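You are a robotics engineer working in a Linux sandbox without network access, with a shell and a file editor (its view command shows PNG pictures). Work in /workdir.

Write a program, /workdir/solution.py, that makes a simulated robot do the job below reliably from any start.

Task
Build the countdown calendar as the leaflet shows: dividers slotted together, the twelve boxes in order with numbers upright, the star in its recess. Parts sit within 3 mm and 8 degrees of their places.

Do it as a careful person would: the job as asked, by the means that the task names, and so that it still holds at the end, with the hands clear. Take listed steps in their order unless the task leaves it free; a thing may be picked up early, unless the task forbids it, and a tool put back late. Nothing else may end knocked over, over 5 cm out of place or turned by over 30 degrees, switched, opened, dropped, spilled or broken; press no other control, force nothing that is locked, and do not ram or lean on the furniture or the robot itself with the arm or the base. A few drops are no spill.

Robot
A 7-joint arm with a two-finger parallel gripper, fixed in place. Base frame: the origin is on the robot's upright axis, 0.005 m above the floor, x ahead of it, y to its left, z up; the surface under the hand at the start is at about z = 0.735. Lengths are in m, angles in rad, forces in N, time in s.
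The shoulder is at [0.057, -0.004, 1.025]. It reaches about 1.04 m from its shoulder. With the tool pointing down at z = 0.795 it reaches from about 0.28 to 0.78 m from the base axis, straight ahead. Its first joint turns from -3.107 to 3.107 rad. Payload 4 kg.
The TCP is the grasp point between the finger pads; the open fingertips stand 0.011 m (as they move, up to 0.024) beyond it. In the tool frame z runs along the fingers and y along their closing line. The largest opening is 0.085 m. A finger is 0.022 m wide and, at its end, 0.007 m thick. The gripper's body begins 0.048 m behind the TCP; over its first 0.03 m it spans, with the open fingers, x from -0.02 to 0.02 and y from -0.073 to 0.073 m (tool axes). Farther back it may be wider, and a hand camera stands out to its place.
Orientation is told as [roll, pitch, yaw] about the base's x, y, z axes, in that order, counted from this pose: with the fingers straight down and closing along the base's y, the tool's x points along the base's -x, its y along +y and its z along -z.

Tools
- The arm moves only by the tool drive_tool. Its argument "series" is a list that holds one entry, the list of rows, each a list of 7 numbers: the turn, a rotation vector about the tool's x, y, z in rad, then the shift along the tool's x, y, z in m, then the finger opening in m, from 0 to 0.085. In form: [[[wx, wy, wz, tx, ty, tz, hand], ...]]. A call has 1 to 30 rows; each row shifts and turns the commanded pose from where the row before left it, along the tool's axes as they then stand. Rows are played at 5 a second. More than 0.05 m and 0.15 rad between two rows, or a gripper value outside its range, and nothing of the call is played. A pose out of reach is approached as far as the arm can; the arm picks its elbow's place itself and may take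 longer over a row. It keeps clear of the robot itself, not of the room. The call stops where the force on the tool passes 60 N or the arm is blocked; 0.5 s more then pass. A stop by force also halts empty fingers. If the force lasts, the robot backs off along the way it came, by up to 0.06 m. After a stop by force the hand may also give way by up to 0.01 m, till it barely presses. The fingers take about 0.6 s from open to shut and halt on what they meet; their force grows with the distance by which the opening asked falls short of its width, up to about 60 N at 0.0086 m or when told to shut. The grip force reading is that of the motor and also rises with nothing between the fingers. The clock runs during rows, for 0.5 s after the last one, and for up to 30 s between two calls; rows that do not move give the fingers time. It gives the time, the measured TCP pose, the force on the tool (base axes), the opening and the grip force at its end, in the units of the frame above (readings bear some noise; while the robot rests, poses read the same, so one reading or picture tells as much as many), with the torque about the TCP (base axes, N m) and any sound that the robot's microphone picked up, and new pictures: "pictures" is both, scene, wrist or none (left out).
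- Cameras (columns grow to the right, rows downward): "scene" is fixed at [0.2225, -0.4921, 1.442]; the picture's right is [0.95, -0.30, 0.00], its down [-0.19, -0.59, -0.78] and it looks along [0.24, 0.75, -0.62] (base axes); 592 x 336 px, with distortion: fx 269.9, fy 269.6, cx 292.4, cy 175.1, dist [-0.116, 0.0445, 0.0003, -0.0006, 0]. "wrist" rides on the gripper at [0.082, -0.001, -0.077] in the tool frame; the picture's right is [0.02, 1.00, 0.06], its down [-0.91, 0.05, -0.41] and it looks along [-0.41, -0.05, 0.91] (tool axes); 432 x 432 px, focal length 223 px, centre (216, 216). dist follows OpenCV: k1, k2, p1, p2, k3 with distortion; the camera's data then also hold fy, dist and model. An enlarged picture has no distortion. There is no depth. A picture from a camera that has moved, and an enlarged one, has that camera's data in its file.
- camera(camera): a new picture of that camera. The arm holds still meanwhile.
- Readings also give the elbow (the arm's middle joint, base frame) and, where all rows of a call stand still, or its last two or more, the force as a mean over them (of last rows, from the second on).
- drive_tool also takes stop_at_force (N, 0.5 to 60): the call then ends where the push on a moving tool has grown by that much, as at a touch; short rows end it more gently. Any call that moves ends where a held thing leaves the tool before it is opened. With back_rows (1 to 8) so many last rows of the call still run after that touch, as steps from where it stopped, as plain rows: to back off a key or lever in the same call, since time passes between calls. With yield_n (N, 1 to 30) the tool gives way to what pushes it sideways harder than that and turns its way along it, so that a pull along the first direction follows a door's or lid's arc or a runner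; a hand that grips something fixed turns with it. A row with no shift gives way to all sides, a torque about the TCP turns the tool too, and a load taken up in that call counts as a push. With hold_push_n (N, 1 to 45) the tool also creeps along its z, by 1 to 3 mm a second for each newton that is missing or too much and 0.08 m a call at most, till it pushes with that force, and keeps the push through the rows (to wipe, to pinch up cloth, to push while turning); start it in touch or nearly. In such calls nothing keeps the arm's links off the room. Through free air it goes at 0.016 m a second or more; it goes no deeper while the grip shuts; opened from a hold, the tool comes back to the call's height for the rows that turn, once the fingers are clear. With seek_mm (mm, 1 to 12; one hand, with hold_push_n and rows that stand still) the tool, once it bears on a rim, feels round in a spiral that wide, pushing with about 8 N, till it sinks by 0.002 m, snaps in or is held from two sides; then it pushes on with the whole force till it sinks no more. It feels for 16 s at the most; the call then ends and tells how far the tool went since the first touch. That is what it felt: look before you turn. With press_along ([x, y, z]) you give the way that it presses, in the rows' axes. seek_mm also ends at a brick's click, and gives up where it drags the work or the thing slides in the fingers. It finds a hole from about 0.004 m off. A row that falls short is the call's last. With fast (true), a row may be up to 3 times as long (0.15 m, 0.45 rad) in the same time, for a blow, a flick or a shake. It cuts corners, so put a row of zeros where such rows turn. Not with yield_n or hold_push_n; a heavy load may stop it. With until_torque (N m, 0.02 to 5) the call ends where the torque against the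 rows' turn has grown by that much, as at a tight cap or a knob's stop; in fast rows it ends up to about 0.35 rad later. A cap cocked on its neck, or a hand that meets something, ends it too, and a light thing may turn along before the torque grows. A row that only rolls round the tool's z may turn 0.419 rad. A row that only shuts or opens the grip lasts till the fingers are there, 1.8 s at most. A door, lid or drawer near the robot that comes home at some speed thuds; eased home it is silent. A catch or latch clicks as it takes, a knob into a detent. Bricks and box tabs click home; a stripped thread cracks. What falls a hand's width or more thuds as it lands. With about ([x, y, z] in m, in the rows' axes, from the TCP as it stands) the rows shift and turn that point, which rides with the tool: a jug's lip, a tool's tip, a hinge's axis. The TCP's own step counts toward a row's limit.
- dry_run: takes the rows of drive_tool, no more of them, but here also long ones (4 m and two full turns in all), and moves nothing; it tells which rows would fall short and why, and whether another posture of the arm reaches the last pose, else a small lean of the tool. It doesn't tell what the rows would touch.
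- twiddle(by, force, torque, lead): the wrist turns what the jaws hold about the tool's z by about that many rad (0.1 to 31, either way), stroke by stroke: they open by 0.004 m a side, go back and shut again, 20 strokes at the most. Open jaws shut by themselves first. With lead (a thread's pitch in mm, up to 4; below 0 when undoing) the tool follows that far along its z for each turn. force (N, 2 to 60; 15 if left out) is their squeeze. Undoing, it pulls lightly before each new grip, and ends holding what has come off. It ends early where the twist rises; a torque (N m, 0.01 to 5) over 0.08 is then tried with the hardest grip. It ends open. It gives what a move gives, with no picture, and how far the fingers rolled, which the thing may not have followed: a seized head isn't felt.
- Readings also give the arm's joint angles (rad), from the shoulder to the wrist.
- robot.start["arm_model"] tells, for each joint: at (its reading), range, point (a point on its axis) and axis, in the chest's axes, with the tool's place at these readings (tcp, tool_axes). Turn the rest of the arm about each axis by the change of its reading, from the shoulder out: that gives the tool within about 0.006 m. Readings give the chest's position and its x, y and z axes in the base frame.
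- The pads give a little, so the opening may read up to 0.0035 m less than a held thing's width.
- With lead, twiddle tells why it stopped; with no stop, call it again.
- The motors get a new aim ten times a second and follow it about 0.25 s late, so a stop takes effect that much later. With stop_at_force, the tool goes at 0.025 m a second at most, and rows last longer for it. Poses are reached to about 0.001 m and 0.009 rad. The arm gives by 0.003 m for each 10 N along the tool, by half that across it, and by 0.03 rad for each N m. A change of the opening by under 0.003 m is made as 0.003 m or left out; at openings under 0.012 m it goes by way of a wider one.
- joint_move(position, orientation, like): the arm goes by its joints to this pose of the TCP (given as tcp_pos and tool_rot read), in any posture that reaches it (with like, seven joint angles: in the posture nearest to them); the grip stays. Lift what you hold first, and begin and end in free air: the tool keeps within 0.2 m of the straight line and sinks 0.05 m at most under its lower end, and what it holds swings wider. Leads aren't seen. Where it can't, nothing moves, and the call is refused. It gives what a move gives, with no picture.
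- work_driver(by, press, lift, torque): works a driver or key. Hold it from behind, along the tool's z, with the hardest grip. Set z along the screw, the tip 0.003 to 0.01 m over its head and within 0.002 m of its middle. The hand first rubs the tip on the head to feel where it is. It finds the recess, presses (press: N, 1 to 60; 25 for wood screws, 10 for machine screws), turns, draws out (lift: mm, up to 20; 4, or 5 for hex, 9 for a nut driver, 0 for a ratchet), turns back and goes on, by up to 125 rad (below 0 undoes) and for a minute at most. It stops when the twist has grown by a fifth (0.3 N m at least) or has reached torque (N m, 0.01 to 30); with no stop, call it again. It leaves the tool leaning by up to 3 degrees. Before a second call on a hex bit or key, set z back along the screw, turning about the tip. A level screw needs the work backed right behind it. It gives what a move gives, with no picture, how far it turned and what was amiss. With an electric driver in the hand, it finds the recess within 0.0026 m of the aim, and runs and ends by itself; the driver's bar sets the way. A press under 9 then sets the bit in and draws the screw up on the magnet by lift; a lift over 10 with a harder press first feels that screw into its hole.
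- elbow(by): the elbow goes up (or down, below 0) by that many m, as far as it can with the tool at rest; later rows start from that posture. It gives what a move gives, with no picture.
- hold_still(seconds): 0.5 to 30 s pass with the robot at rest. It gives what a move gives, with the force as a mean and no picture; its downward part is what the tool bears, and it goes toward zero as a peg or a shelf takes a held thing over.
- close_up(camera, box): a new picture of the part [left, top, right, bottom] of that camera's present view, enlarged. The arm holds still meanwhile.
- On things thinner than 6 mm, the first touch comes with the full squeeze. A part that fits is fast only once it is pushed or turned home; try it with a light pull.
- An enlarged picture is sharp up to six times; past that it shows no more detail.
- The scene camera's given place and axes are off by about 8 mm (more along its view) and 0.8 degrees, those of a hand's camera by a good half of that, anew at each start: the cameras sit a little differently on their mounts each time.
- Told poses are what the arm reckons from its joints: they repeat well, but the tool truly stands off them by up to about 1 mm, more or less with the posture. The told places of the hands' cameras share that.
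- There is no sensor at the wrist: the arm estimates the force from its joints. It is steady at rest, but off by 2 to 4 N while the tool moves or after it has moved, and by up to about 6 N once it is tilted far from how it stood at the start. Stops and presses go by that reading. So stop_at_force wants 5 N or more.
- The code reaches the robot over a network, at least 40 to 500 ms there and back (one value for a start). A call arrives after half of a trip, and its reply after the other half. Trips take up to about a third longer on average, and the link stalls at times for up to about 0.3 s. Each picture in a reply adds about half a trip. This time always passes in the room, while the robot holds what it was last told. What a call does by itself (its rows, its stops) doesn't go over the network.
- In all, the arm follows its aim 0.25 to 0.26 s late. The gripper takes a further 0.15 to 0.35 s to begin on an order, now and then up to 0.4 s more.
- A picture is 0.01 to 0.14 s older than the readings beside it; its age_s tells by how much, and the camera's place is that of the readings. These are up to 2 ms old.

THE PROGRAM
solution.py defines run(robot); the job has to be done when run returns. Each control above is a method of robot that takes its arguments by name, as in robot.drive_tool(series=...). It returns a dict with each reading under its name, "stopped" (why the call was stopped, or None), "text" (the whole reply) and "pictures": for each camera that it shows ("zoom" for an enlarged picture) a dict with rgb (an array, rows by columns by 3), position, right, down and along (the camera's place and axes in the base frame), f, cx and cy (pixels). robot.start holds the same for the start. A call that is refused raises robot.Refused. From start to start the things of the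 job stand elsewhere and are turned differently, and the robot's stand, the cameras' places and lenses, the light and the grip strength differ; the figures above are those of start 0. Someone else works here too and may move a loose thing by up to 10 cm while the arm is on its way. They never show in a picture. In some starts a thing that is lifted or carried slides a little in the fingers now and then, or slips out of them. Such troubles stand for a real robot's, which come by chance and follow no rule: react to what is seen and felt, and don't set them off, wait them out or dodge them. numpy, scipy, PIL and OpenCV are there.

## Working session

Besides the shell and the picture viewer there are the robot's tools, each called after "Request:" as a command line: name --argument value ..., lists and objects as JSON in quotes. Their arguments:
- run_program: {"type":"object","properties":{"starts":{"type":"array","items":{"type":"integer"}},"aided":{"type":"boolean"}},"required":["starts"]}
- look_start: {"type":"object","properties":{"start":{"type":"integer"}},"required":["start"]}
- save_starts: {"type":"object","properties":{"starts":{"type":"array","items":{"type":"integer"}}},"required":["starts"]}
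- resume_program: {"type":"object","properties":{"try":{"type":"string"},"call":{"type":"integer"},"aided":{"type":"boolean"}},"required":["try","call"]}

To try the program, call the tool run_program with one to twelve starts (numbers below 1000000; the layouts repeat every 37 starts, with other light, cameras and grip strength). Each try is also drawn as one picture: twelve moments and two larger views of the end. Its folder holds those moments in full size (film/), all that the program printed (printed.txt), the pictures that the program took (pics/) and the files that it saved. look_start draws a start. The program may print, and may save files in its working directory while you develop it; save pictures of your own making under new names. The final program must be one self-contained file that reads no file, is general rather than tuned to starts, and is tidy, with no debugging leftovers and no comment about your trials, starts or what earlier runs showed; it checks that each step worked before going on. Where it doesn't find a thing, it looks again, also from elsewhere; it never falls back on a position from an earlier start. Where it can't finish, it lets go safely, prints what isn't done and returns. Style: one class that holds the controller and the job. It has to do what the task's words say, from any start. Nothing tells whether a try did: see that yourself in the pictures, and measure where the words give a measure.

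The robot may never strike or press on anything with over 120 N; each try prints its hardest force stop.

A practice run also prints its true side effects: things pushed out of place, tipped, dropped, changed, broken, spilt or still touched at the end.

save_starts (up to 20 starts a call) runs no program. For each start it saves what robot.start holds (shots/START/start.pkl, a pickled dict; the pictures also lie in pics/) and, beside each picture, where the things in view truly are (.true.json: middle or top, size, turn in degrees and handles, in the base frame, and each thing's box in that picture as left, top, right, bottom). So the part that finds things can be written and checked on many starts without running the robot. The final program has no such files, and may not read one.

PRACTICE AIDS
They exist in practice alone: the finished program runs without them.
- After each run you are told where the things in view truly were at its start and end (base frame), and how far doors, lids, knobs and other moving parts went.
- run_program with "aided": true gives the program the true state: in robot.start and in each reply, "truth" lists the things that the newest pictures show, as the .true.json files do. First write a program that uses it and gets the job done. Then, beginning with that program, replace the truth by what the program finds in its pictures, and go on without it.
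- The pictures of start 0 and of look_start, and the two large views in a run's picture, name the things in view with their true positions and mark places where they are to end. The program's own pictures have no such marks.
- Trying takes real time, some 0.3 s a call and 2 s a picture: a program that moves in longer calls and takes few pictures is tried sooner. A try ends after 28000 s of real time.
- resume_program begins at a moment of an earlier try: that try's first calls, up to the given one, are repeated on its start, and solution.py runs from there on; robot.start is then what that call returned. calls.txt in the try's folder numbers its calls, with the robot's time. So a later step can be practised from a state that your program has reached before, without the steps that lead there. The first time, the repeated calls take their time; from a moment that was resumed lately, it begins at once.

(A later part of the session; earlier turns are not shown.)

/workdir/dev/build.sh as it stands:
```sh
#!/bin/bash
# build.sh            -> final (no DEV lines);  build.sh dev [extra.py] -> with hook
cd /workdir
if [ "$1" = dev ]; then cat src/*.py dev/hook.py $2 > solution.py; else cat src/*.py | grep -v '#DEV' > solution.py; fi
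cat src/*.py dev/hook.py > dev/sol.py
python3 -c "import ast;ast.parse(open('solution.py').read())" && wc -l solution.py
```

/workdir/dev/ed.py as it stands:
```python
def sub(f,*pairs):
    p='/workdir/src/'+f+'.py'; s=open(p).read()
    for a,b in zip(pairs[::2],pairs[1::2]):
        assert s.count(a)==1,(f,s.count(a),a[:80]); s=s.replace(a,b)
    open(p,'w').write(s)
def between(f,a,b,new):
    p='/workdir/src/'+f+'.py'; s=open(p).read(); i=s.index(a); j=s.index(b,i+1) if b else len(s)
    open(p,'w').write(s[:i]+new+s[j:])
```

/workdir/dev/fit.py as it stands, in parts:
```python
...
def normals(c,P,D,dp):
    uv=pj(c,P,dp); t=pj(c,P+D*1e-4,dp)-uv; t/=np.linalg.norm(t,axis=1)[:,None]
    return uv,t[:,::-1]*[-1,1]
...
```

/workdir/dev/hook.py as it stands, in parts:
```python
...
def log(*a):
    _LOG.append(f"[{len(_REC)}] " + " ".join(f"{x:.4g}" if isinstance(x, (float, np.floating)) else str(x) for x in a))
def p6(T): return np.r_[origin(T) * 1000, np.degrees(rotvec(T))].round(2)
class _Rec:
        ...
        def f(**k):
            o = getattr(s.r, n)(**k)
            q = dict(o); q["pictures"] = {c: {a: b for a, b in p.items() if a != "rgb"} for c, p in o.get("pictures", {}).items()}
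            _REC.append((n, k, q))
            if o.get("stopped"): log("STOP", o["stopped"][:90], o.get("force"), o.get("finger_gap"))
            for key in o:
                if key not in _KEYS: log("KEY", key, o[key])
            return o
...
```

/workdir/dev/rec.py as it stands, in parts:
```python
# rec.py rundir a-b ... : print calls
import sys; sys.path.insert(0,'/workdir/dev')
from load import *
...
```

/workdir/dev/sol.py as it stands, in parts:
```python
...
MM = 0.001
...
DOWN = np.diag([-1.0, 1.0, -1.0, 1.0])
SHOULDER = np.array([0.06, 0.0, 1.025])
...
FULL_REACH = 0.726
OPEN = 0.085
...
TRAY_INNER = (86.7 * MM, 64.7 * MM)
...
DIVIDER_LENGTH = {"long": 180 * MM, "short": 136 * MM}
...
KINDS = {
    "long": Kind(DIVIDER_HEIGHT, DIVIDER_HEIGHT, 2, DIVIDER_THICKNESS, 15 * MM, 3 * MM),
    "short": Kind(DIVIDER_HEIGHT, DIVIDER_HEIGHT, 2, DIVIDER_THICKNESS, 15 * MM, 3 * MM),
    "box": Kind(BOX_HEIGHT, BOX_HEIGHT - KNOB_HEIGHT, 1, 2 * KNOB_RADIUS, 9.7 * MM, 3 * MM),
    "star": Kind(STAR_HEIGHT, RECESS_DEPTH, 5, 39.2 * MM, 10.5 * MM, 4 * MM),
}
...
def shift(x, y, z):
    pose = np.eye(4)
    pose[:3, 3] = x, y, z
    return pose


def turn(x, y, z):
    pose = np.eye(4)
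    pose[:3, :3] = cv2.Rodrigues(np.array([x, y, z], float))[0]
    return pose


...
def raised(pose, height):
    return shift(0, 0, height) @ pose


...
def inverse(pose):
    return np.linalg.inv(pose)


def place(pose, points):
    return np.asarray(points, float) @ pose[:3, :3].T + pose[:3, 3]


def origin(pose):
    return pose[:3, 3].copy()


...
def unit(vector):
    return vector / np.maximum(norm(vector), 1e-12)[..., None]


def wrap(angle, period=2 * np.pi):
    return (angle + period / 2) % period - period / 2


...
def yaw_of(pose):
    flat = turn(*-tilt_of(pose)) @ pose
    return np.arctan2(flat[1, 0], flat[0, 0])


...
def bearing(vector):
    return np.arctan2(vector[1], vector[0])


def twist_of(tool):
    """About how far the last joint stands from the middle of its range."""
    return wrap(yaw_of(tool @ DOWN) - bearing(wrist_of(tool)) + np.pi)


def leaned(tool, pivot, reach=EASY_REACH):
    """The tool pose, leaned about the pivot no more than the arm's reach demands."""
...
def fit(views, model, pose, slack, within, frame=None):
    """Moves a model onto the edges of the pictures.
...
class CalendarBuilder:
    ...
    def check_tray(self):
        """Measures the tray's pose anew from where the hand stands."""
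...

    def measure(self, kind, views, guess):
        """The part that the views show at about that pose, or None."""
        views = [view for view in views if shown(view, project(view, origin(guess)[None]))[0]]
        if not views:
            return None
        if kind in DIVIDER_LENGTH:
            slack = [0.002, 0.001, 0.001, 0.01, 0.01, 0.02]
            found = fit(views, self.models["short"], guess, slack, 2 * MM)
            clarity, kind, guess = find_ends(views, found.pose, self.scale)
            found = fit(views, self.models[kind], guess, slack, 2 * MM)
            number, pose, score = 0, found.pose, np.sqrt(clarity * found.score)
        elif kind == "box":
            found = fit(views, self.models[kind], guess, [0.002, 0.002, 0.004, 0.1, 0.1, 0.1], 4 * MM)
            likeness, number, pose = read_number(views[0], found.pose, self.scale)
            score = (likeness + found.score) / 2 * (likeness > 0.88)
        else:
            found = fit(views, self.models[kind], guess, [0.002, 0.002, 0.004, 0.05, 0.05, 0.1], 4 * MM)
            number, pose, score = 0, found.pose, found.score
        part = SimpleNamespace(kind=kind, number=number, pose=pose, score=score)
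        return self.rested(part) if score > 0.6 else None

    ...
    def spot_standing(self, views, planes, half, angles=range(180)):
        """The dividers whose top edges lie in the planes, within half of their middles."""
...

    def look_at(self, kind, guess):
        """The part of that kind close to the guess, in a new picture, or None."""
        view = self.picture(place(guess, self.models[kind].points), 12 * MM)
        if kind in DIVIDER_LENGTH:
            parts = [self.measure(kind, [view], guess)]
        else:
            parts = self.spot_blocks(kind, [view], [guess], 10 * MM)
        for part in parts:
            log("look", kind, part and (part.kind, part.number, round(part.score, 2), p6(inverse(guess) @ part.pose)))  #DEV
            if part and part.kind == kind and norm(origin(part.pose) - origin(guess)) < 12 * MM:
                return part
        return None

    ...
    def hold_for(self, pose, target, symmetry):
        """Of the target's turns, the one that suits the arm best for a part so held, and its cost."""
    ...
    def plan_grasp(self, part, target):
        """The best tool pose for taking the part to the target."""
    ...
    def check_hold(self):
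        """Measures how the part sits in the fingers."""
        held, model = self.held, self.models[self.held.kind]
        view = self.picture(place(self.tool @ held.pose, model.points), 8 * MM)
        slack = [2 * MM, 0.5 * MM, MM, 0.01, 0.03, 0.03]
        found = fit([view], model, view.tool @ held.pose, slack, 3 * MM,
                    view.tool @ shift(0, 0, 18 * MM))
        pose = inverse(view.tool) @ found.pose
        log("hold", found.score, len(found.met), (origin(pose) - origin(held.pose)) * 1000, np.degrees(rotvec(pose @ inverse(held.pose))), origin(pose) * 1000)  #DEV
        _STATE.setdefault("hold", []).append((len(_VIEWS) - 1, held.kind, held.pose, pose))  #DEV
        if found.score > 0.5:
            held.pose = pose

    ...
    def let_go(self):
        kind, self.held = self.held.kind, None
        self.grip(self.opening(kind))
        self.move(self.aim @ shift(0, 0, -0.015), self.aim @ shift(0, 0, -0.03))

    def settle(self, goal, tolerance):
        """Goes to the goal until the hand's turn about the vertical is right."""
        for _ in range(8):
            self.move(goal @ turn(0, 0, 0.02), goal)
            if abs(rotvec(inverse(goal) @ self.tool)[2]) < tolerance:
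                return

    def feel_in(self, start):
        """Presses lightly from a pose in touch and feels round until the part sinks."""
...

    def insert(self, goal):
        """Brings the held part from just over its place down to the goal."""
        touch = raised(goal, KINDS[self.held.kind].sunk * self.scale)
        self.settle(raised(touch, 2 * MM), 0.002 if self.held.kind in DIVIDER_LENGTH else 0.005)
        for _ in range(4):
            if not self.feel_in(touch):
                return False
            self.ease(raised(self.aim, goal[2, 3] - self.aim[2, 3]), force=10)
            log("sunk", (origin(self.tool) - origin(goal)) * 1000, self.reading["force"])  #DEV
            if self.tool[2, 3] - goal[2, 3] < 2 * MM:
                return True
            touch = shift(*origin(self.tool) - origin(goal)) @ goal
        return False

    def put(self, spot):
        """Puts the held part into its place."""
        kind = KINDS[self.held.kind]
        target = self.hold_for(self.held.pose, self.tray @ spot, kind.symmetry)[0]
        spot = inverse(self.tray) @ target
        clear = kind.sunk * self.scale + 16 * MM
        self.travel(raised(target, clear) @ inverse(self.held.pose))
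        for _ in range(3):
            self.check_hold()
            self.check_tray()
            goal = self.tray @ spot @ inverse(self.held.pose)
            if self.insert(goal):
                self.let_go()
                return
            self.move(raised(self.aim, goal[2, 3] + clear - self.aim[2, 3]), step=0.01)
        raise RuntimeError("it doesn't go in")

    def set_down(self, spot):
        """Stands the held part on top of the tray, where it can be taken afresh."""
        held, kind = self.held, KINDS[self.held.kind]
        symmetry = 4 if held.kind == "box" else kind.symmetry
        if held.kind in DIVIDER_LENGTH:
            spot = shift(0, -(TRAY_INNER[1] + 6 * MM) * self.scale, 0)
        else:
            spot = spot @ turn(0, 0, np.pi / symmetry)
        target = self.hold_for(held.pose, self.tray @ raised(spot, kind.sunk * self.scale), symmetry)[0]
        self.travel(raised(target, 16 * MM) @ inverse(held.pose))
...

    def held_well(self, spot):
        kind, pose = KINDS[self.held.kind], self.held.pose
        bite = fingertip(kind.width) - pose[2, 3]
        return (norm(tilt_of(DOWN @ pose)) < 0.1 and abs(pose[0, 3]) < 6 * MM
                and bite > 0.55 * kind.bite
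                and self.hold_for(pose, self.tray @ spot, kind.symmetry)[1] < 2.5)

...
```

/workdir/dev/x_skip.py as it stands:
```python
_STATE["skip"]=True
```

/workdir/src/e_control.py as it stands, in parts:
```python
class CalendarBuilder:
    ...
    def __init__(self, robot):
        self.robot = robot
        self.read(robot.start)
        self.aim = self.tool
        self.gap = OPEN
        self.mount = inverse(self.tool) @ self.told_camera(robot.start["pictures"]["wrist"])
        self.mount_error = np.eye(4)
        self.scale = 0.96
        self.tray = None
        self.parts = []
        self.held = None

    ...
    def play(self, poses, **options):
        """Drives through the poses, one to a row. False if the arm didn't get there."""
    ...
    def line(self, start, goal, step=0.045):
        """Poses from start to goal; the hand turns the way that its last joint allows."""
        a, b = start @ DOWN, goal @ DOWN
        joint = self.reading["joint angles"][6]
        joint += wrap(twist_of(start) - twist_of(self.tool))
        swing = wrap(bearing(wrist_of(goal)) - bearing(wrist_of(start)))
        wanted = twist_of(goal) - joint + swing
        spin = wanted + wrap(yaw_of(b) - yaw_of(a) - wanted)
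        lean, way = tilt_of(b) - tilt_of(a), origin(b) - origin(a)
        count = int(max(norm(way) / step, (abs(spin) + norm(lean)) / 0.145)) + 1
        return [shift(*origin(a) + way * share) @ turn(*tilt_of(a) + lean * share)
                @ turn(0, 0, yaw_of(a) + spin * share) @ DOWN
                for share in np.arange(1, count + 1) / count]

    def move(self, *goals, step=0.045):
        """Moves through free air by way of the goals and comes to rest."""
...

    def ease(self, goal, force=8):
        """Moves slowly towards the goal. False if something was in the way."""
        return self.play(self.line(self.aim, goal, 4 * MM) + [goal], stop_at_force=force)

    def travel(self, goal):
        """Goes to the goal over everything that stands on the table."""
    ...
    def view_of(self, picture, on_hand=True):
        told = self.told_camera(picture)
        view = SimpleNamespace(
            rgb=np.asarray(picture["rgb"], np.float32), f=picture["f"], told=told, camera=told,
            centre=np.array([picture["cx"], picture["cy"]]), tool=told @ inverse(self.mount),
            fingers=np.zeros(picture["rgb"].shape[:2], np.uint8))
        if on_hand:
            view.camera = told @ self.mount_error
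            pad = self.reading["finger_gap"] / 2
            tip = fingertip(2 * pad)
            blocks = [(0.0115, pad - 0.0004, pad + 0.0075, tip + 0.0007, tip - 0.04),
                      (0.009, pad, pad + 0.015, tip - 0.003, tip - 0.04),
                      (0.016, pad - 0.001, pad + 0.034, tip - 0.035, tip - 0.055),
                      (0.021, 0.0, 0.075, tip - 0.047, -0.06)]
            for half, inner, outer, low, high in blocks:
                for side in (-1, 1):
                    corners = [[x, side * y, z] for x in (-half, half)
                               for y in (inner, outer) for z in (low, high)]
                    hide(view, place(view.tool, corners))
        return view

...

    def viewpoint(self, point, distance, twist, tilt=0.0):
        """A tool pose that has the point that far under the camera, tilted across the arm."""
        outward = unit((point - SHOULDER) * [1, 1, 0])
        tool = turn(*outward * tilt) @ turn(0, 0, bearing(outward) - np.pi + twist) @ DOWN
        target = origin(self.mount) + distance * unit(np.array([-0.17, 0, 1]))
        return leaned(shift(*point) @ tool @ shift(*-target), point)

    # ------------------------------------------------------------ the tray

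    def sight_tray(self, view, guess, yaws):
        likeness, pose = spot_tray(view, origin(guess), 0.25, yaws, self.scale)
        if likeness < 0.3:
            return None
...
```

View /workdir/view/m.png

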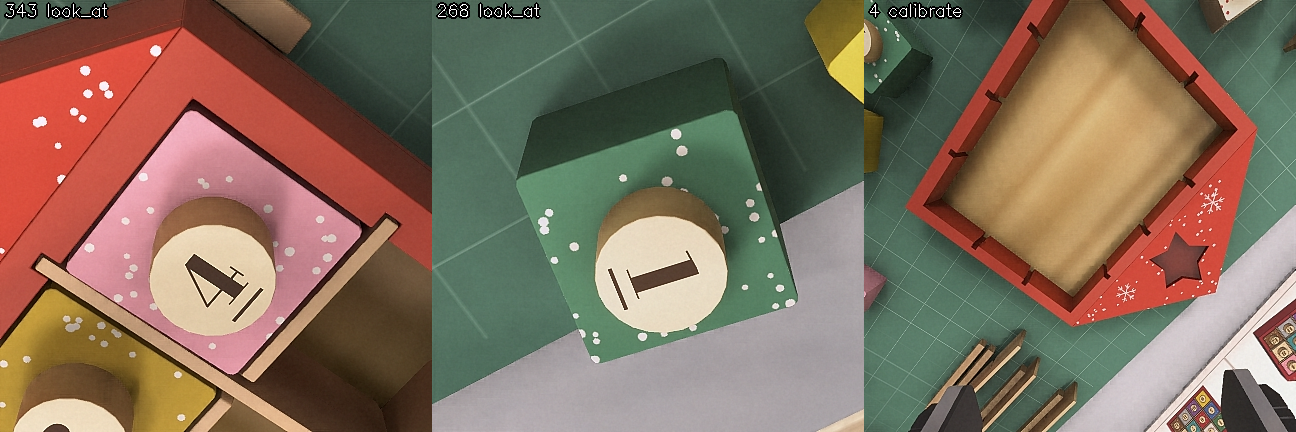

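```bash
cd /workdir && grep -E "^\[(268|27[0-9]|28[01])\]" runs/013_start23/log.txt | grep -E "box 1 |'box', 1" | cut -c1-150; grep "loose box 1 " runs/013_start23/log.txt; cat > /tmp/e.py <<'E'
import sys; sys.path.insert(0,'/workdir/dev')
from ed import *
sub('e_control','''        joint = self.reading["joint angles"][6]
        joint += wrap(twist_of(start) - twist_of(self.tool))
''','''        joint = twist_of(start)
        if start is self.aim:
            joint = self.reading["joint angles"][6]
''',
'''    def ease(self, goal, force=8):
        """Moves slowly towards the goal. False if something was in the way."""
        return self.play(self.line(self.aim, goal, 4 * MM) + [goal], stop_at_force=force)
''','''    def ease(self, goal, force=8, step=4 * MM):
        """Moves slowly towards the goal. False if something was in the way."""
        return self.play(self.line(self.aim, goal, step) + [goal], stop_at_force=force)
''',
'''(0.021, 0.0, 0.075, tip - 0.047, -0.06)]''','''(0.021, 0.0, 0.075, -0.046, -0.06)]''',
'''    def viewpoint(self, point, distance, twist, tilt=0.0):
        """A tool pose that has the point that far under the camera, tilted across the arm."""
        outward = unit((point - SHOULDER) * [1, 1, 0])
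        tool = turn(*outward * tilt) @ turn(0, 0, bearing(outward) - np.pi + twist) @ DOWN
        target = origin(self.mount) + distance * unit(np.array([-0.17, 0, 1]))
        return leaned(shift(*point) @ tool @ shift(*-target), point)
''','''    def viewpoint(self, point, distance, twist, tilt=0.0):
        """A tool pose that has the point that far under the camera, tilted across the arm."""
        outward = unit((point - SHOULDER) * [1, 1, 0])
        tool = turn(*outward * tilt) @ turn(0, 0, bearing(outward) - np.pi + twist) @ DOWN
        target = origin(self.mount) + [-0.045, 0, distance]
        return leaned(shift(*point) @ tool @ shift(*-target), point)

    def look_down(self, point, distance, yaw):
        """Takes the camera over a point, with the hand open and turned to that yaw."""
        self.gap = OPEN
        self.travel(self.viewpoint(point, distance, wrap(yaw - bearing(point - SHOULDER) + np.pi)))
''')
sub('f_find','''        self.gap = OPEN
        self.travel(self.viewpoint(point, 0.3, wrap(yaw_of(self.tray) - bearing(point) + np.pi)))
''','''        self.look_down(point, 0.3, yaw_of(self.tray))
''',
'''    def measure(self, kind, views, guess):''','''    def model_at(self, kind, pose):
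        """The edges of a part; of one that is sunk in the tray, only those of its top."""
        model = self.models[kind]
        x, y, z = place(inverse(self.tray), origin(pose)) / self.scale
        if abs(x) > TRAY_INNER[0] or abs(y) > TRAY_INNER[1] or z > KINDS[kind].height - 20 * MM:
            return model
        top = model.normals[:, 2] > 0.9
        return SimpleNamespace(**{name: values[top] for name, values in vars(model).items()})

    def measure(self, kind, views, guess):''',
'''found = fit(views, self.models["short"], guess, slack, 2 * MM)''','''found = fit(views, self.model_at("short", guess), guess, slack, 2 * MM)''',
'''found = fit(views, self.models[kind], guess, slack, 2 * MM)''','''found = fit(views, self.model_at(kind, guess), guess, slack, 2 * MM)''',
'''found = fit(views, self.models[kind], guess, [0.002, 0.002, 0.004, 0.1, 0.1, 0.1], 4 * MM)''',
'''slack = [0.002, 0.002, 0.004, 0.1, 0.1, 0.1]
            found = fit(views, self.model_at(kind, guess), guess, slack, 4 * MM)''',
'''            parts = [self.measure(kind, [view], guess)]
''','''            parts = self.spot_standing([view], [guess], 10 * MM, range(-4, 5))
''')
sub('g_job','''        self.gap = OPEN
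        hover = self.plan_grasp(part, target) @ shift(0, 0, -0.055)
        self.travel(leaned(hover, origin(part.pose), FULL_REACH))
        seen = self.look_at(part.kind, part.pose)
''','''        seen = self.look_at(part.kind, part.pose, yaw_of(self.plan_grasp(part, target) @ DOWN))
''',
'''        slack = [2 * MM, 0.5 * MM, MM, 0.01, 0.03, 0.03]
        found = fit([view], model, view.tool @ held.pose, slack, 3 * MM,
                    view.tool @ shift(0, 0, 18 * MM))
''','''        slack = [2 * MM, 0.5 * MM, 2 * MM, 0.01, 0.03, 0.03]
        if held.kind in DIVIDER_LENGTH:
            slack = [0.15 * MM, 0.5 * MM, 0.5 * MM, 0.003, 0.002, 0.01]
        fits = [fit([view], model, raised(view.tool @ held.pose, -slide), slack, 3 * MM,
                    view.tool @ shift(0, 0, 18 * MM)) for slide in (0, 4 * MM, 8 * MM)]
        log("slides", [round(f.score, 2) for f in fits], [p6(inverse(view.tool) @ f.pose)[:3] for f in fits])  #DEV
        found = fits[0] if held.kind in DIVIDER_LENGTH else max(fits, key=lambda one: one.score)
''',
'''        self.gap = OPEN
        self.move(raised(self.aim, 0.025))
        seen = self.look_at(kind, self.tray @ spot)
''','''        seen = self.look_at(kind, self.tray @ spot, yaw_of(self.tool @ DOWN))
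''')
sub('f_find','''    def look_at(self, kind, guess):
        """The part of that kind close to the guess, in a new picture, or None."""
''','''    def look_at(self, kind, guess, yaw):
        """The part of that kind close to the guess, seen from close by, or None."""
        self.look_down(origin(guess), 0.17 if kind in DIVIDER_LENGTH else 0.145, yaw)
''')
between('g_job','    def insert(self, goal):','    def held_well(','''    def insert(self, goal):
        """Brings the held part from just over its place down to the goal.

        The camera sees a held divider edge-on and can't tell how far it has slid down in the
        fingers, so it is lowered slowly and may be home before the hand is.
        """
        kind, divider = KINDS[self.held.kind], self.held.kind in DIVIDER_LENGTH
        doubt = kind.bite if divider else 2 * MM
        self.settle(raised(goal, kind.sunk * self.scale + doubt), 0.002 if divider else 0.005)
        if not divider and not self.feel_in(raised(goal, kind.sunk * self.scale)):
            return False
        for _ in range(4):
            self.ease(raised(self.aim, goal[2, 3] - self.aim[2, 3]), 8, (1.5 if divider else 4) * MM)
            log("sunk", (origin(self.tool) - origin(goal)) * 1000, self.reading["force"])  #DEV
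            if self.tool[2, 3] - goal[2, 3] < 2 * MM:
                return True
            if not self.feel_in(shift(*origin(self.tool) - origin(goal)) @ goal):
                break
        return self.tool[2, 3] - goal[2, 3] < doubt

    def put(self, spot):
        """Puts the held part into its place."""
        kind = KINDS[self.held.kind]
        target = self.hold_for(self.held.pose, self.tray @ spot, kind.symmetry)[0]
        spot = inverse(self.tray) @ target
        clear = kind.sunk * self.scale + 18 * MM
        self.travel(raised(target, clear) @ inverse(self.held.pose))
        for _ in range(2):
            self.check_hold()
            self.check_tray()
            goal = self.tray @ spot @ inverse(self.held.pose)
            if self.insert(goal):
                self.let_go()
                return
            self.move(raised(self.aim, goal[2, 3] + clear - self.aim[2, 3]), step=0.01)
        raise RuntimeError("it doesn't go in")

    def set_down(self, spot):
        """Stands the held part on top of the tray, where it can be taken afresh."""
        held, kind = self.held, KINDS[self.held.kind]
        symmetry = 4 if held.kind == "box" else kind.symmetry
        if held.kind in DIVIDER_LENGTH:
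            spot = shift(0, -(TRAY_INNER[1] + 6 * MM) * self.scale, 0)
        else:
            spot = spot @ turn(0, 0, np.pi / symmetry)
        target = self.hold_for(held.pose, self.tray @ raised(spot, kind.sunk * self.scale), symmetry)[0]
        self.travel(raised(target, 18 * MM) @ inverse(held.pose))
        self.check_hold()
        goal = target @ inverse(held.pose)
        self.move(raised(goal, 16 * MM))
        self.ease(raised(goal, -0.5 * MM), 6, 1.5 * MM)
        self.let_go()
        return SimpleNamespace(kind=held.kind, number=held.number, pose=target)

''')
sub('a_head','DIVIDER_THICKNESS, 15 * MM, 3 * MM),\n    "short"','DIVIDER_THICKNESS, 17 * MM, 3 * MM),\n    "short"','DIVIDER_THICKNESS, 15 * MM, 3 * MM)','DIVIDER_THICKNESS, 17 * MM, 3 * MM)')
E
python3 /tmp/e.py && dev/build.sh dev dev/x_skip.py
```

```text
[268] look box ('box', 1, np.float32(0.97), array([-0.14,  1.29,  0.  ,  0.  ,  0.  , -0.07]))
[279] found box 1 0.9863 [   3.42 -103.27    7.74   -0.     -0.   -102.52]
[281] look box ('box', 1, np.float32(0.95), array([ 0.25,  0.35,  0.  ,  0.  ,  0.  , -0.06]))
[39] loose box 1 0.9499 [  24.95 -134.39    7.74   -0.     -0.   -101.25]
1218 solution.py
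```

Request:
run_program --starts '[56,58,69,49,50,40,41,57,48]'

```text
start 56: the program ran to its end; ended at 434 s after 311 calls; force stops 0; side effects: none; picture: runs/014_start56/film.png
truly, at the start (base frame, m): long divider middle [0.393, 0.604, 0.767], turned 131.0 degrees; long divider middle [0.454, 0.632, 0.767], turned 128.0 degrees; short divider middle [0.667, 0.268, 0.767], turned 130.0 degrees; short divider middle [0.686, 0.291, 0.767], turned 131.0 degrees; short divider middle [0.718, 0.318, 0.767], turned 131.0 degrees; green countdown box middle [0.568, 0.149, 0.772], turned 125.0 degrees; white countdown box middle [0.415, 0.307, 0.772], turned 5.0 degrees; gold countdown box middle [0.309, 0.594, 0.772], turned 98.0 degrees; pink countdown box middle [0.336, 0.39, 0.772], turned -136.0 degrees; blue countdown box middle [0.392, 0.497, 0.772], turned 17.0 degrees; red countdown box middle [0.603, 0.213, 0.772], turned 114.0 degrees; teal countdown box middle [0.174, 0.516, 0.77], turned -37.0 degrees; cream countdown box middle [0.816, 0.276, 0.767], turned 58.0 degrees; yellow countdown box middle [0.285, 0.532, 0.772], turned -123.0 degrees; purple countdown box middle [0.533, 0.243, 0.772], turned -55.0 degrees; silver countdown box middle [0.324, 0.457, 0.772], turned 103.0 degrees
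truly, at the end (base frame, m): long divider middle [0.509, 0.413, 0.77], turned 131.0 degrees; long divider middle [0.458, 0.367, 0.786], turned -50.0 degrees; short divider middle [0.467, 0.431, 0.789], turned -138.0 degrees; short divider middle [0.442, 0.359, 0.798], turned -49.0 degrees; short divider middle [0.718, 0.318, 0.767], turned 131.0 degrees; green countdown box middle [0.568, 0.148, 0.772], turned 125.0 degrees; white countdown box middle [0.415, 0.306, 0.772], turned 5.0 degrees; gold countdown box middle [0.309, 0.594, 0.772], turned 98.0 degrees; pink countdown box middle [0.337, 0.39, 0.772], turned -136.0 degrees; blue countdown box middle [0.392, 0.497, 0.772], turned 17.0 degrees; red countdown box middle [0.604, 0.213, 0.772], turned 114.0 degrees; teal countdown box middle [0.173, 0.515, 0.769], turned -38.0 degrees; cream countdown box middle [0.816, 0.276, 0.767], turned 58.0 degrees; yellow countdown box middle [0.285, 0.532, 0.772], turned -123.0 degrees; purple countdown box middle [0.534, 0.243, 0.772], turned -55.0 degrees; silver countdown box middle [0.324, 0.456, 0.772], turned 104.0 degrees
70 long 0 it isn't where it was seen
SKIP long 0
117 short 0 it doesn't go in
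169 short 0 it doesn't go in
246 short 0 it doesn't sit in its place
297 short 0 it doesn't go in
Traceback (most recent call last):
  File "solution.py", line 1210, in run
    _main(b)
    ~~~~~^^^
  File "solution.py", line 1217, in _main
    def _main(b): b.run()
                  ~~~~~^^
  File "solution.py", line 1167, in run
    self.do_step(step)
    ~~~~~~~~~~~~^^^^^^
  File "solution.py", line 1161, in do_step
    raise RuntimeError("it wouldn't go into its place")
RuntimeError: it wouldn't go into its place

start 58: the program ran to its end; ended at 566 s after 328 calls; force stops 0; side effects: none; picture: runs/014_start58/film.png
truly, at the start (base frame, m): long divider middle [0.271, 0.703, 0.764], turned 145.0 degrees; long divider middle [0.302, 0.748, 0.764], turned 145.0 degrees; short divider middle [0.634, 0.423, 0.764], turned 145.0 degrees; short divider middle [0.673, 0.466, 0.764], turned 147.0 degrees; short divider middle [0.679, 0.486, 0.764], turned 145.0 degrees; green countdown box middle [0.474, 0.356, 0.77], turned 175.0 degrees; white countdown box middle [0.225, 0.612, 0.77], turned 88.0 degrees; gold countdown box middle [0.652, 0.331, 0.77], turned -117.0 degrees; pink countdown box middle [0.29, 0.561, 0.77], turned 144.0 degrees; blue countdown box middle [0.651, 0.209, 0.77], turned -6.0 degrees; red countdown box middle [0.405, 0.395, 0.77], turned 177.0 degrees; teal countdown box middle [0.087, 0.683, 0.77], turned -134.0 degrees; cream countdown box middle [0.27, 0.501, 0.77], turned 176.0 degrees; yellow countdown box middle [0.182, 0.557, 0.77], turned 121.0 degrees; purple countdown box middle [0.057, 0.592, 0.77], turned 123.0 degrees; silver countdown box middle [0.546, 0.305, 0.77], turned -94.0 degrees
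truly, at the end (base frame, m): long divider middle [0.443, 0.538, 0.768], turned -35.0 degrees; long divider middle [0.383, 0.447, 0.782], turned -35.0 degrees; short divider middle [0.378, 0.445, 0.784], turned 152.0 degrees; short divider middle [0.382, 0.445, 0.788], turned 151.0 degrees; short divider middle [0.403, 0.49, 0.754], turned 143.0 degrees; green countdown box middle [0.402, 0.595, 0.774], turned -35.0 degrees; white countdown box middle [0.436, 0.57, 0.774], turned -34.0 degrees; gold countdown box middle [0.473, 0.545, 0.774], turned -34.0 degrees; pink countdown box middle [0.292, 0.475, 0.768], turned 58.0 degrees; blue countdown box middle [0.376, 0.558, 0.774], turned -35.0 degrees; red countdown box middle [0.405, 0.395, 0.77], turned 176.0 degrees; teal countdown box middle [0.087, 0.683, 0.77], turned -134.0 degrees; cream countdown box middle [0.256, 0.409, 0.764], turned 163.0 degrees; yellow countdown box middle [0.181, 0.557, 0.77], turned 122.0 degrees; purple countdown box middle [0.057, 0.592, 0.77], turned 123.0 degrees; silver countdown box middle [0.546, 0.305, 0.77], turned -94.0 degrees
76 long 0 it isn't where it was seen
SKIP long 0
120 short 0 it doesn't go in
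148 short 0 it isn't where it was seen
192 short 0 it doesn't go in
SKIP short 0
SKIP short 0
SKIP short 0
256 box 4 it isn't where it was seen
SKIP box 4
284 box 6 something is in the fingers' way
296 box 6 something is in the fingers' way
308 box 6 something is in the fingers' way
320 box 6 something is in the fingers' way
Traceback (most recent call last):
  File "solution.py", line 1210, in run
    _main(b)
    ~~~~~^^^
  File "solution.py", line 1217, in _main
    def _main(b): b.run()
                  ~~~~~^^
  File "solution.py", line 1167, in run
    self.do_step(step)
    ~~~~~~~~~~~~^^^^^^
  File "solution.py", line 1161, in do_step
    raise RuntimeError("it wouldn't go into its place")
RuntimeError: it wouldn't go into its place

start 69: the program ran to its end; ended at 123 s after 80 calls; force stops 0; side effects: none; picture: runs/014_start69/film.png
truly, at the start (base frame, m): long divider middle [0.202, 0.696, 0.752], turned 149.0 degrees; long divider middle [0.25, 0.746, 0.752], turned 143.0 degrees; short divider middle [0.564, 0.447, 0.752], turned 149.0 degrees; short divider middle [0.581, 0.473, 0.752], turned 149.0 degrees; short divider middle [0.613, 0.5, 0.752], turned 151.0 degrees; green countdown box middle [0.277, 0.436, 0.757], turned 108.0 degrees; white countdown box middle [0.099, 0.514, 0.757], turned -143.0 degrees; gold countdown box middle [0.23, 0.606, 0.757], turned -129.0 degrees; pink countdown box middle [0.018, 0.586, 0.757], turned -154.0 degrees; blue countdown box middle [0.474, 0.292, 0.757], turned 7.0 degrees; red countdown box middle [0.197, 0.465, 0.757], turned -1.0 degrees; teal countdown box middle [0.528, 0.369, 0.757], turned 172.0 degrees; cream countdown box middle [0.144, 0.533, 0.757],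 turned -106.0 degrees; yellow countdown box middle [0.473, 0.371, 0.757], turned 180.0 degrees; purple countdown box middle [0.37, 0.367, 0.757], turned 106.0 degrees; silver countdown box middle [0.188, 0.66, 0.757], turned 73.0 degrees
truly, at the end (base frame, m): long divider middle [0.202, 0.696, 0.752], turned 149.0 degrees; long divider middle [0.25, 0.746, 0.752], turned 143.0 degrees; short divider middle [0.564, 0.447, 0.752], turned 149.0 degrees; short divider middle [0.581, 0.473, 0.752], turned 149.0 degrees; short divider middle [0.613, 0.5, 0.752], turned 151.0 degrees; green countdown box middle [0.277, 0.436, 0.757], turned 108.0 degrees; white countdown box middle [0.099, 0.514, 0.757], turned -143.0 degrees; gold countdown box middle [0.23, 0.606, 0.757], turned -129.0 degrees; pink countdown box middle [0.018, 0.586, 0.757], turned -154.0 degrees; blue countdown box middle [0.474, 0.292, 0.757], turned 7.0 degrees; red countdown box middle [0.197, 0.465, 0.757], turned -1.0 degrees; teal countdown box middle [0.528, 0.369, 0.757], turned 172.0 degrees; cream countdown box middle [0.144, 0.533, 0.757], turned -106.0 degrees; yellow countdown box middle [0.473, 0.371, 0.757], turned 180.0 degrees; purple countdown box middle [0.37, 0.367, 0.757], turned 106.0 degrees; silver countdown box middle [0.188, 0.66, 0.757], turned 73.0 degrees
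42 long 0 it isn't where it was seen
52 long 0 it isn't where it was seen
62 long 0 it isn't where it was seen
72 long 0 it isn't where it was seen
Traceback (most recent call last):
  File "solution.py", line 1210, in run
    _main(b)
    ~~~~~^^^
  File "solution.py", line 1217, in _main
    def _main(b): b.run()
                  ~~~~~^^
  File "solution.py", line 1167, in run
    self.do_step(step)
    ~~~~~~~~~~~~^^^^^^
  File "solution.py", line 1161, in do_step
    raise RuntimeError("it wouldn't go into its place")
RuntimeError: it wouldn't go into its place

start 49: the program ran to its end; ended at 143 s after 80 calls; force stops 0; side effects: none; picture: runs/014_start49/film.png
truly, at the start (base frame, m): long divider middle [0.426, 0.616, 0.767], turned 132.0 degrees; long divider middle [0.446, 0.634, 0.767], turned 129.0 degrees; short divider middle [0.667, 0.255, 0.767], turned 129.0 degrees; short divider middle [0.7, 0.282, 0.767], turned 129.0 degrees; short divider middle [0.715, 0.31, 0.767], turned 133.0 degrees; green countdown box middle [0.632, 0.14, 0.773], turned 107.0 degrees; white countdown box middle [0.329, 0.608, 0.773], turned 71.0 degrees; gold countdown box middle [0.824, 0.196, 0.773], turned -92.0 degrees; pink countdown box middle [0.574, 0.172, 0.773], turned 132.0 degrees; blue countdown box middle [0.382, 0.352, 0.773], turned -154.0 degrees; red countdown box middle [0.598, 0.277, 0.773], turned -67.0 degrees; teal countdown box middle [0.24, 0.69, 0.767], turned 64.0 degrees; cream countdown box middle [0.272, 0.458, 0.773], turned -3.0 degrees; yellow countdown box middle [0.473, 0.257, 0.773], turned 78.0 degrees; purple countdown box middle [0.41, 0.523, 0.773], turned -89.0 degrees; silver countdown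 box middle [0.618, 0.212, 0.773], turned 107.0 degrees
truly, at the end (base frame, m): long divider middle [0.426, 0.616, 0.767], turned 132.0 degrees; long divider middle [0.446, 0.634, 0.767], turned 129.0 degrees; short divider middle [0.667, 0.255, 0.767], turned 129.0 degrees; short divider middle [0.7, 0.282, 0.767], turned 129.0 degrees; short divider middle [0.715, 0.31, 0.767], turned 133.0 degrees; green countdown box middle [0.632, 0.14, 0.773], turned 107.0 degrees; white countdown box middle [0.329, 0.608, 0.773], turned 71.0 degrees; gold countdown box middle [0.824, 0.196, 0.773], turned -92.0 degrees; pink countdown box middle [0.574, 0.172, 0.773], turned 132.0 degrees; blue countdown box middle [0.382, 0.352, 0.773], turned -154.0 degrees; red countdown box middle [0.598, 0.277, 0.773], turned -67.0 degrees; teal countdown box middle [0.24, 0.69, 0.767], turned 64.0 degrees; cream countdown box middle [0.272, 0.458, 0.773], turned -3.0 degrees; yellow countdown box middle [0.473, 0.257, 0.773], turned 78.0 degrees; purple countdown box middle [0.41, 0.523, 0.773], turned -89.0 degrees; silver countdown box middle [0.618, 0.212, 0.773], turned 107.0 degrees
42 long 0 it isn't where it was seen
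52 long 0 it isn't where it was seen
62 long 0 it isn't where it was seen
72 long 0 it isn't where it was seen
Traceback (most recent call last):
  File "solution.py", line 1210, in run
    _main(b)
    ~~~~~^^^
  File "solution.py", line 1217, in _main
    def _main(b): b.run()
                  ~~~~~^^
  File "solution.py", line 1167, in run
    self.do_step(step)
    ~~~~~~~~~~~~^^^^^^
  File "solution.py", line 1161, in do_step
    raise RuntimeError("it wouldn't go into its place")
RuntimeError: it wouldn't go into its place

start 50: the program ran to its end; ended at 554 s after 363 calls; force stops 0; side effects: none; picture: runs/014_start50/film.png
truly, at the start (base frame, m): long divider middle [0.349, 0.672, 0.763], turned 131.0 degrees; long divider middle [0.359, 0.701, 0.763], turned 129.0 degrees; short divider middle [0.589, 0.307, 0.763], turned 129.0 degrees; short divider middle [0.617, 0.318, 0.763], turned 130.0 degrees; short divider middle [0.66, 0.345, 0.763], turned 130.0 degrees; green countdown box middle [0.415, 0.303, 0.769], turned -112.0 degrees; white countdown box middle [0.215, 0.576, 0.769], turned -58.0 degrees; gold countdown box middle [0.279, 0.609, 0.769], turned -139.0 degrees; pink countdown box middle [0.554, 0.148, 0.769], turned 37.0 degrees; blue countdown box middle [0.308, 0.549, 0.769], turned 104.0 degrees; red countdown box middle [0.36, 0.356, 0.769], turned -70.0 degrees; teal countdown box middle [0.118, 0.558, 0.766], turned 136.0 degrees; cream countdown box middle [0.713, 0.353, 0.767], turned 142.0 degrees; yellow countdown box middle [0.495, 0.319, 0.769], turned 54.0 degrees; purple countdown box middle [0.278, 0.412, 0.769], turned 44.0 degrees; silver countdown box middle [0.249, 0.481, 0.769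], turned 7.0 degrees
truly, at the end (base frame, m): long divider middle [0.441, 0.474, 0.767], turned 128.0 degrees; long divider middle [0.407, 0.447, 0.767], turned -52.0 degrees; short divider middle [0.397, 0.494, 0.767], turned -141.0 degrees; short divider middle [0.451, 0.426, 0.767], turned -142.0 degrees; short divider middle [0.424, 0.46, 0.767], turned -141.0 degrees; green countdown box middle [0.417, 0.538, 0.773], turned -51.0 degrees; white countdown box middle [0.444, 0.504, 0.773], turned -51.0 degrees; gold countdown box middle [0.471, 0.47, 0.773], turned -52.0 degrees; pink countdown box middle [0.498, 0.437, 0.773], turned -52.0 degrees; blue countdown box middle [0.384, 0.511, 0.773], turned -51.0 degrees; red countdown box middle [0.41, 0.478, 0.773], turned -51.0 degrees; teal countdown box middle [0.438, 0.443, 0.773], turned -51.0 degrees; cream countdown box middle [0.464, 0.409, 0.773], turned -52.0 degrees; yellow countdown box middle [0.35, 0.484, 0.773], turned -52.0 degrees; purple countdown box middle [0.376, 0.45, 0.773], turned -52.0 degrees; silver countdown box middle [0.403, 0.416, 0.773], turned -51.0 degrees

start 40: the program ran to its end; ended at 540 s after 352 calls; force stops 0; side effects: none; picture: runs/014_start40/film.png
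truly, at the start (base frame, m): long divider middle [0.449, 0.578, 0.764], turned 122.0 degrees; long divider middle [0.495, 0.607, 0.764], turned 122.0 degrees; short divider middle [0.667, 0.178, 0.764], turned 122.0 degrees; short divider middle [0.705, 0.201, 0.764], turned 122.0 degrees; short divider middle [0.742, 0.225, 0.764], turned 122.0 degrees; green countdown box middle [0.388, 0.359, 0.77], turned 119.0 degrees; white countdown box middle [0.496, 0.137, 0.77], turned -87.0 degrees; gold countdown box middle [0.462, 0.189, 0.77], turned 115.0 degrees; pink countdown box middle [0.585, 0.022, 0.77], turned 9.0 degrees; blue countdown box middle [0.316, 0.427, 0.77], turned 119.0 degrees; red countdown box middle [0.306, 0.496, 0.77], turned 105.0 degrees; teal countdown box middle [0.239, 0.507, 0.77], turned -37.0 degrees; cream countdown box middle [0.645, -0.009, 0.77], turned -37.0 degrees; yellow countdown box middle [0.452, 0.478, 0.77], turned -23.0 degrees; purple countdown box middle [0.357, 0.535, 0.77], turned -122.0 degrees; silver countdown box middle [0.235, 0.577, 0.77], turned -144.0 degrees
truly, at the end (base frame, m): long divider middle [0.538, 0.36, 0.768], turned 122.0 degrees; long divider middle [0.482, 0.595, 0.756], turned 122.0 degrees; short divider middle [0.497, 0.386, 0.768], turned -149.0 degrees; short divider middle [0.542, 0.312, 0.768], turned -148.0 degrees; short divider middle [0.519, 0.349, 0.768], turned -148.0 degrees; green countdown box middle [0.522, 0.428, 0.773], turned -59.0 degrees; white countdown box middle [0.545, 0.39, 0.773], turned -59.0 degrees; gold countdown box middle [0.568, 0.353, 0.773], turned -58.0 degrees; pink countdown box middle [0.592, 0.316, 0.773], turned -58.0 degrees; blue countdown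 box middle [0.486, 0.405, 0.773], turned -58.0 degrees; red countdown box middle [0.508, 0.367, 0.773], turned -58.0 degrees; teal countdown box middle [0.531, 0.33, 0.773], turned -58.0 degrees; cream countdown box middle [0.554, 0.293, 0.773], turned -59.0 degrees; yellow countdown box middle [0.449, 0.382, 0.773], turned -58.0 degrees; purple countdown box middle [0.471, 0.345, 0.773], turned -58.0 degrees; silver countdown box middle [0.494, 0.308, 0.773], turned -59.0 degrees
62 long 0 it slipped out of the fingers
SKIP long 0
279 box 10 it slipped out of the fingers

start 41: the program ran to its end; ended at 401 s after 267 calls; force stops 0; side effects: none; picture: runs/014_start41/film.png
truly, at the start (base frame, m): long divider middle [0.288, 0.662, 0.754], turned 144.0 degrees; long divider middle [0.307, 0.709, 0.754], turned 141.0 degrees; short divider middle [0.614, 0.365, 0.754], turned -41.0 degrees; short divider middle [0.643, 0.398, 0.754], turned 139.0 degrees; short divider middle [0.671, 0.431, 0.754], turned 139.0 degrees; green countdown box middle [0.389, 0.35, 0.76], turned -94.0 degrees; white countdown box middle [0.16, 0.747, 0.759], turned 126.0 degrees; gold countdown box middle [0.177, 0.548, 0.76], turned -55.0 degrees; pink countdown box middle [0.532, 0.237, 0.76], turned 38.0 degrees; blue countdown box middle [0.484, 0.287, 0.76], turned -131.0 degrees; red countdown box middle [0.287, 0.593, 0.76], turned 142.0 degrees; teal countdown box middle [0.326, 0.399, 0.76], turned 118.0 degrees; cream countdown box middle [0.621, 0.154, 0.76], turned -28.0 degrees; yellow countdown box middle [0.146, 0.671, 0.76], turned 107.0 degrees; purple countdown box middle [0.219, 0.479, 0.76], turned -137.0 degrees; silver countdown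 box middle [0.526, 0.362, 0.76], turned 113.0 degrees
truly, at the end (base frame, m): long divider middle [0.441, 0.5, 0.763], turned 139.0 degrees; long divider middle [0.389, 0.442, 0.774], turned -41.0 degrees; short divider middle [0.361, 0.42, 0.743], turned 140.0 degrees; short divider middle [0.367, 0.409, 0.756], turned -39.0 degrees; short divider middle [0.383, 0.43, 0.79], turned -42.0 degrees; green countdown box middle [0.388, 0.347, 0.76], turned -100.0 degrees; white countdown box middle [0.16, 0.748, 0.758], turned 127.0 degrees; gold countdown box middle [0.177, 0.548, 0.76], turned -55.0 degrees; pink countdown box middle [0.532, 0.238, 0.76], turned 38.0 degrees; blue countdown box middle [0.484, 0.287, 0.76], turned -131.0 degrees; red countdown box middle [0.286, 0.593, 0.76], turned 142.0 degrees; teal countdown box middle [0.326, 0.399, 0.76], turned 118.0 degrees; cream countdown box middle [0.621, 0.154, 0.76], turned -28.0 degrees; yellow countdown box middle [0.146, 0.671, 0.76], turned 107.0 degrees; purple countdown box middle [0.219, 0.479, 0.76], turned -137.0 degrees; silver countdown box middle [0.526, 0.362, 0.76], turned 113.0 degrees
76 long 0 it isn't where it was seen
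86 long 0 it isn't where it was seen
SKIP long 0
134 short 0 it doesn't go in
189 short 0 it doesn't go in
205 short 0 it isn't where it was seen
253 short 0 it doesn't go in
Traceback (most recent call last):
  File "solution.py", line 1210, in run
    _main(b)
    ~~~~~^^^
  File "solution.py", line 1217, in _main
    def _main(b): b.run()
                  ~~~~~^^
  File "solution.py", line 1167, in run
    self.do_step(step)
    ~~~~~~~~~~~~^^^^^^
  File "solution.py", line 1161, in do_step
    raise RuntimeError("it wouldn't go into its place")
RuntimeError: it wouldn't go into its place

start 57: the program ran to its end; ended at 610 s after 418 calls; force stops 0; side effects: none; picture: runs/014_start57/film.png
truly, at the start (base frame, m): long divider middle [0.495, 0.472, 0.762], turned 120.0 degrees; long divider middle [0.54, 0.498, 0.762], turned 120.0 degrees; short divider middle [0.698, 0.104, 0.762], turned 124.0 degrees; short divider middle [0.741, 0.118, 0.762], turned 115.0 degrees; short divider middle [0.764, 0.131, 0.762], turned 120.0 degrees; green countdown box middle [0.608, 0.114, 0.768], turned 40.0 degrees; white countdown box middle [0.616, -0.064, 0.768], turned 73.0 degrees; gold countdown box middle [0.418, 0.265, 0.768], turned -149.0 degrees; pink countdown box middle [0.377, 0.511, 0.768], turned -51.0 degrees; blue countdown box middle [0.491, 0.076, 0.768], turned -103.0 degrees; red countdown box middle [0.351, 0.402, 0.768], turned 31.0 degrees; teal countdown box middle [0.524, 0.589, 0.768], turned 10.0 degrees; cream countdown box middle [0.786, -0.078, 0.762], turned -134.0 degrees; yellow countdown box middle [0.474, 0.15, 0.768], turned 176.0 degrees; purple countdown box middle [0.839, 0.15, 0.762], turned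 -63.0 degrees; silver countdown box middle [0.436, 0.418, 0.768], turned 149.0 degrees
truly, at the end (base frame, m): long divider middle [0.576, 0.265, 0.766], turned -60.0 degrees; long divider middle [0.54, 0.245, 0.766], turned -60.0 degrees; short divider middle [0.537, 0.29, 0.766], turned -150.0 degrees; short divider middle [0.579, 0.219, 0.766], turned -150.0 degrees; short divider middle [0.558, 0.255, 0.766], turned -150.0 degrees; green countdown box middle [0.563, 0.328, 0.772], turned -59.0 degrees; white countdown box middle [0.584, 0.294, 0.772], turned -60.0 degrees; gold countdown box middle [0.604, 0.258, 0.772], turned -60.0 degrees; pink countdown box middle [0.625, 0.222, 0.772], turned -61.0 degrees; blue countdown box middle [0.527, 0.308, 0.772], turned -60.0 degrees; red countdown box middle [0.548, 0.273, 0.772], turned -60.0 degrees; teal countdown box middle [0.569, 0.237, 0.772], turned -60.0 degrees; cream countdown box middle [0.589, 0.202, 0.772], turned -59.0 degrees; yellow countdown box middle [0.492, 0.287, 0.772], turned -60.0 degrees; purple countdown box middle [0.513, 0.252, 0.772], turned -60.0 degrees; silver countdown box middle [0.533, 0.216, 0.772], turned -60.0 degrees
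62 long 0 it slipped out of the fingers
72 long 0 it isn't where it was seen
191 box 3 the fingers missed it

start 48: the program ran to its end; ended at 576 s after 402 calls; force stops 0; side effects: none; picture: runs/014_start48/film.png
truly, at the start (base frame, m): long divider middle [0.34, 0.503, 0.768], turned 122.0 degrees; long divider middle [0.372, 0.52, 0.768], turned 124.0 degrees; short divider middle [0.562, 0.102, 0.768], turned 122.0 degrees; short divider middle [0.6, 0.126, 0.768], turned 122.0 degrees; short divider middle [0.638, 0.149, 0.768], turned 122.0 degrees; green countdown box middle [0.219, 0.528, 0.774], turned -86.0 degrees; white countdown box middle [0.338, 0.16, 0.774], turned 61.0 degrees; gold countdown box middle [0.521, 0.092, 0.774], turned -47.0 degrees; pink countdown box middle [0.12, 0.495, 0.774], turned 7.0 degrees; blue countdown box middle [0.388, 0.074, 0.774], turned 68.0 degrees; red countdown box middle [0.321, 0.379, 0.774], turned 154.0 degrees; teal countdown box middle [0.296, 0.473, 0.774], turned -112.0 degrees; cream countdown box middle [0.472, -0.094, 0.774], turned -109.0 degrees; yellow countdown box middle [0.306, 0.208, 0.774], turned 57.0 degrees; purple countdown box middle [0.422, 0.014, 0.774], turned -170.0 degrees; silver countdown box middle [0.236, 0.33, 0.774], turned -64.0 degrees
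truly, at the end (base frame, m): long divider middle [0.433, 0.285, 0.772], turned 122.0 degrees; long divider middle [0.395, 0.261, 0.772], turned 122.0 degrees; short divider middle [0.391, 0.31, 0.772], turned -148.0 degrees; short divider middle [0.437, 0.236, 0.772], turned -148.0 degrees; short divider middle [0.414, 0.273, 0.772], turned -148.0 degrees; green countdown box middle [0.416, 0.351, 0.778], turned -58.0 degrees; white countdown box middle [0.439, 0.315, 0.778], turned -58.0 degrees; gold countdown box middle [0.463, 0.277, 0.778], turned -58.0 degrees; pink countdown box middle [0.486, 0.241, 0.778], turned -58.0 degrees; blue countdown box middle [0.379, 0.328, 0.778], turned -58.0 degrees; red countdown box middle [0.403, 0.292, 0.778], turned -58.0 degrees; teal countdown box middle [0.425, 0.255, 0.778], turned -58.0 degrees; cream countdown box middle [0.45, 0.217, 0.778], turned -58.0 degrees; yellow countdown box middle [0.342, 0.306, 0.778], turned -58.0 degrees; purple countdown box middle [0.366, 0.268, 0.778], turned -58.0 degrees; silver countdown box middle [0.388, 0.231, 0.778], turned -58.0 degrees
85 short 0 it isn't where it was seen
99 short 0 it is stuck
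319 box 10 it isn't where it was seen
377 star 0 it isn't where it was seen
```

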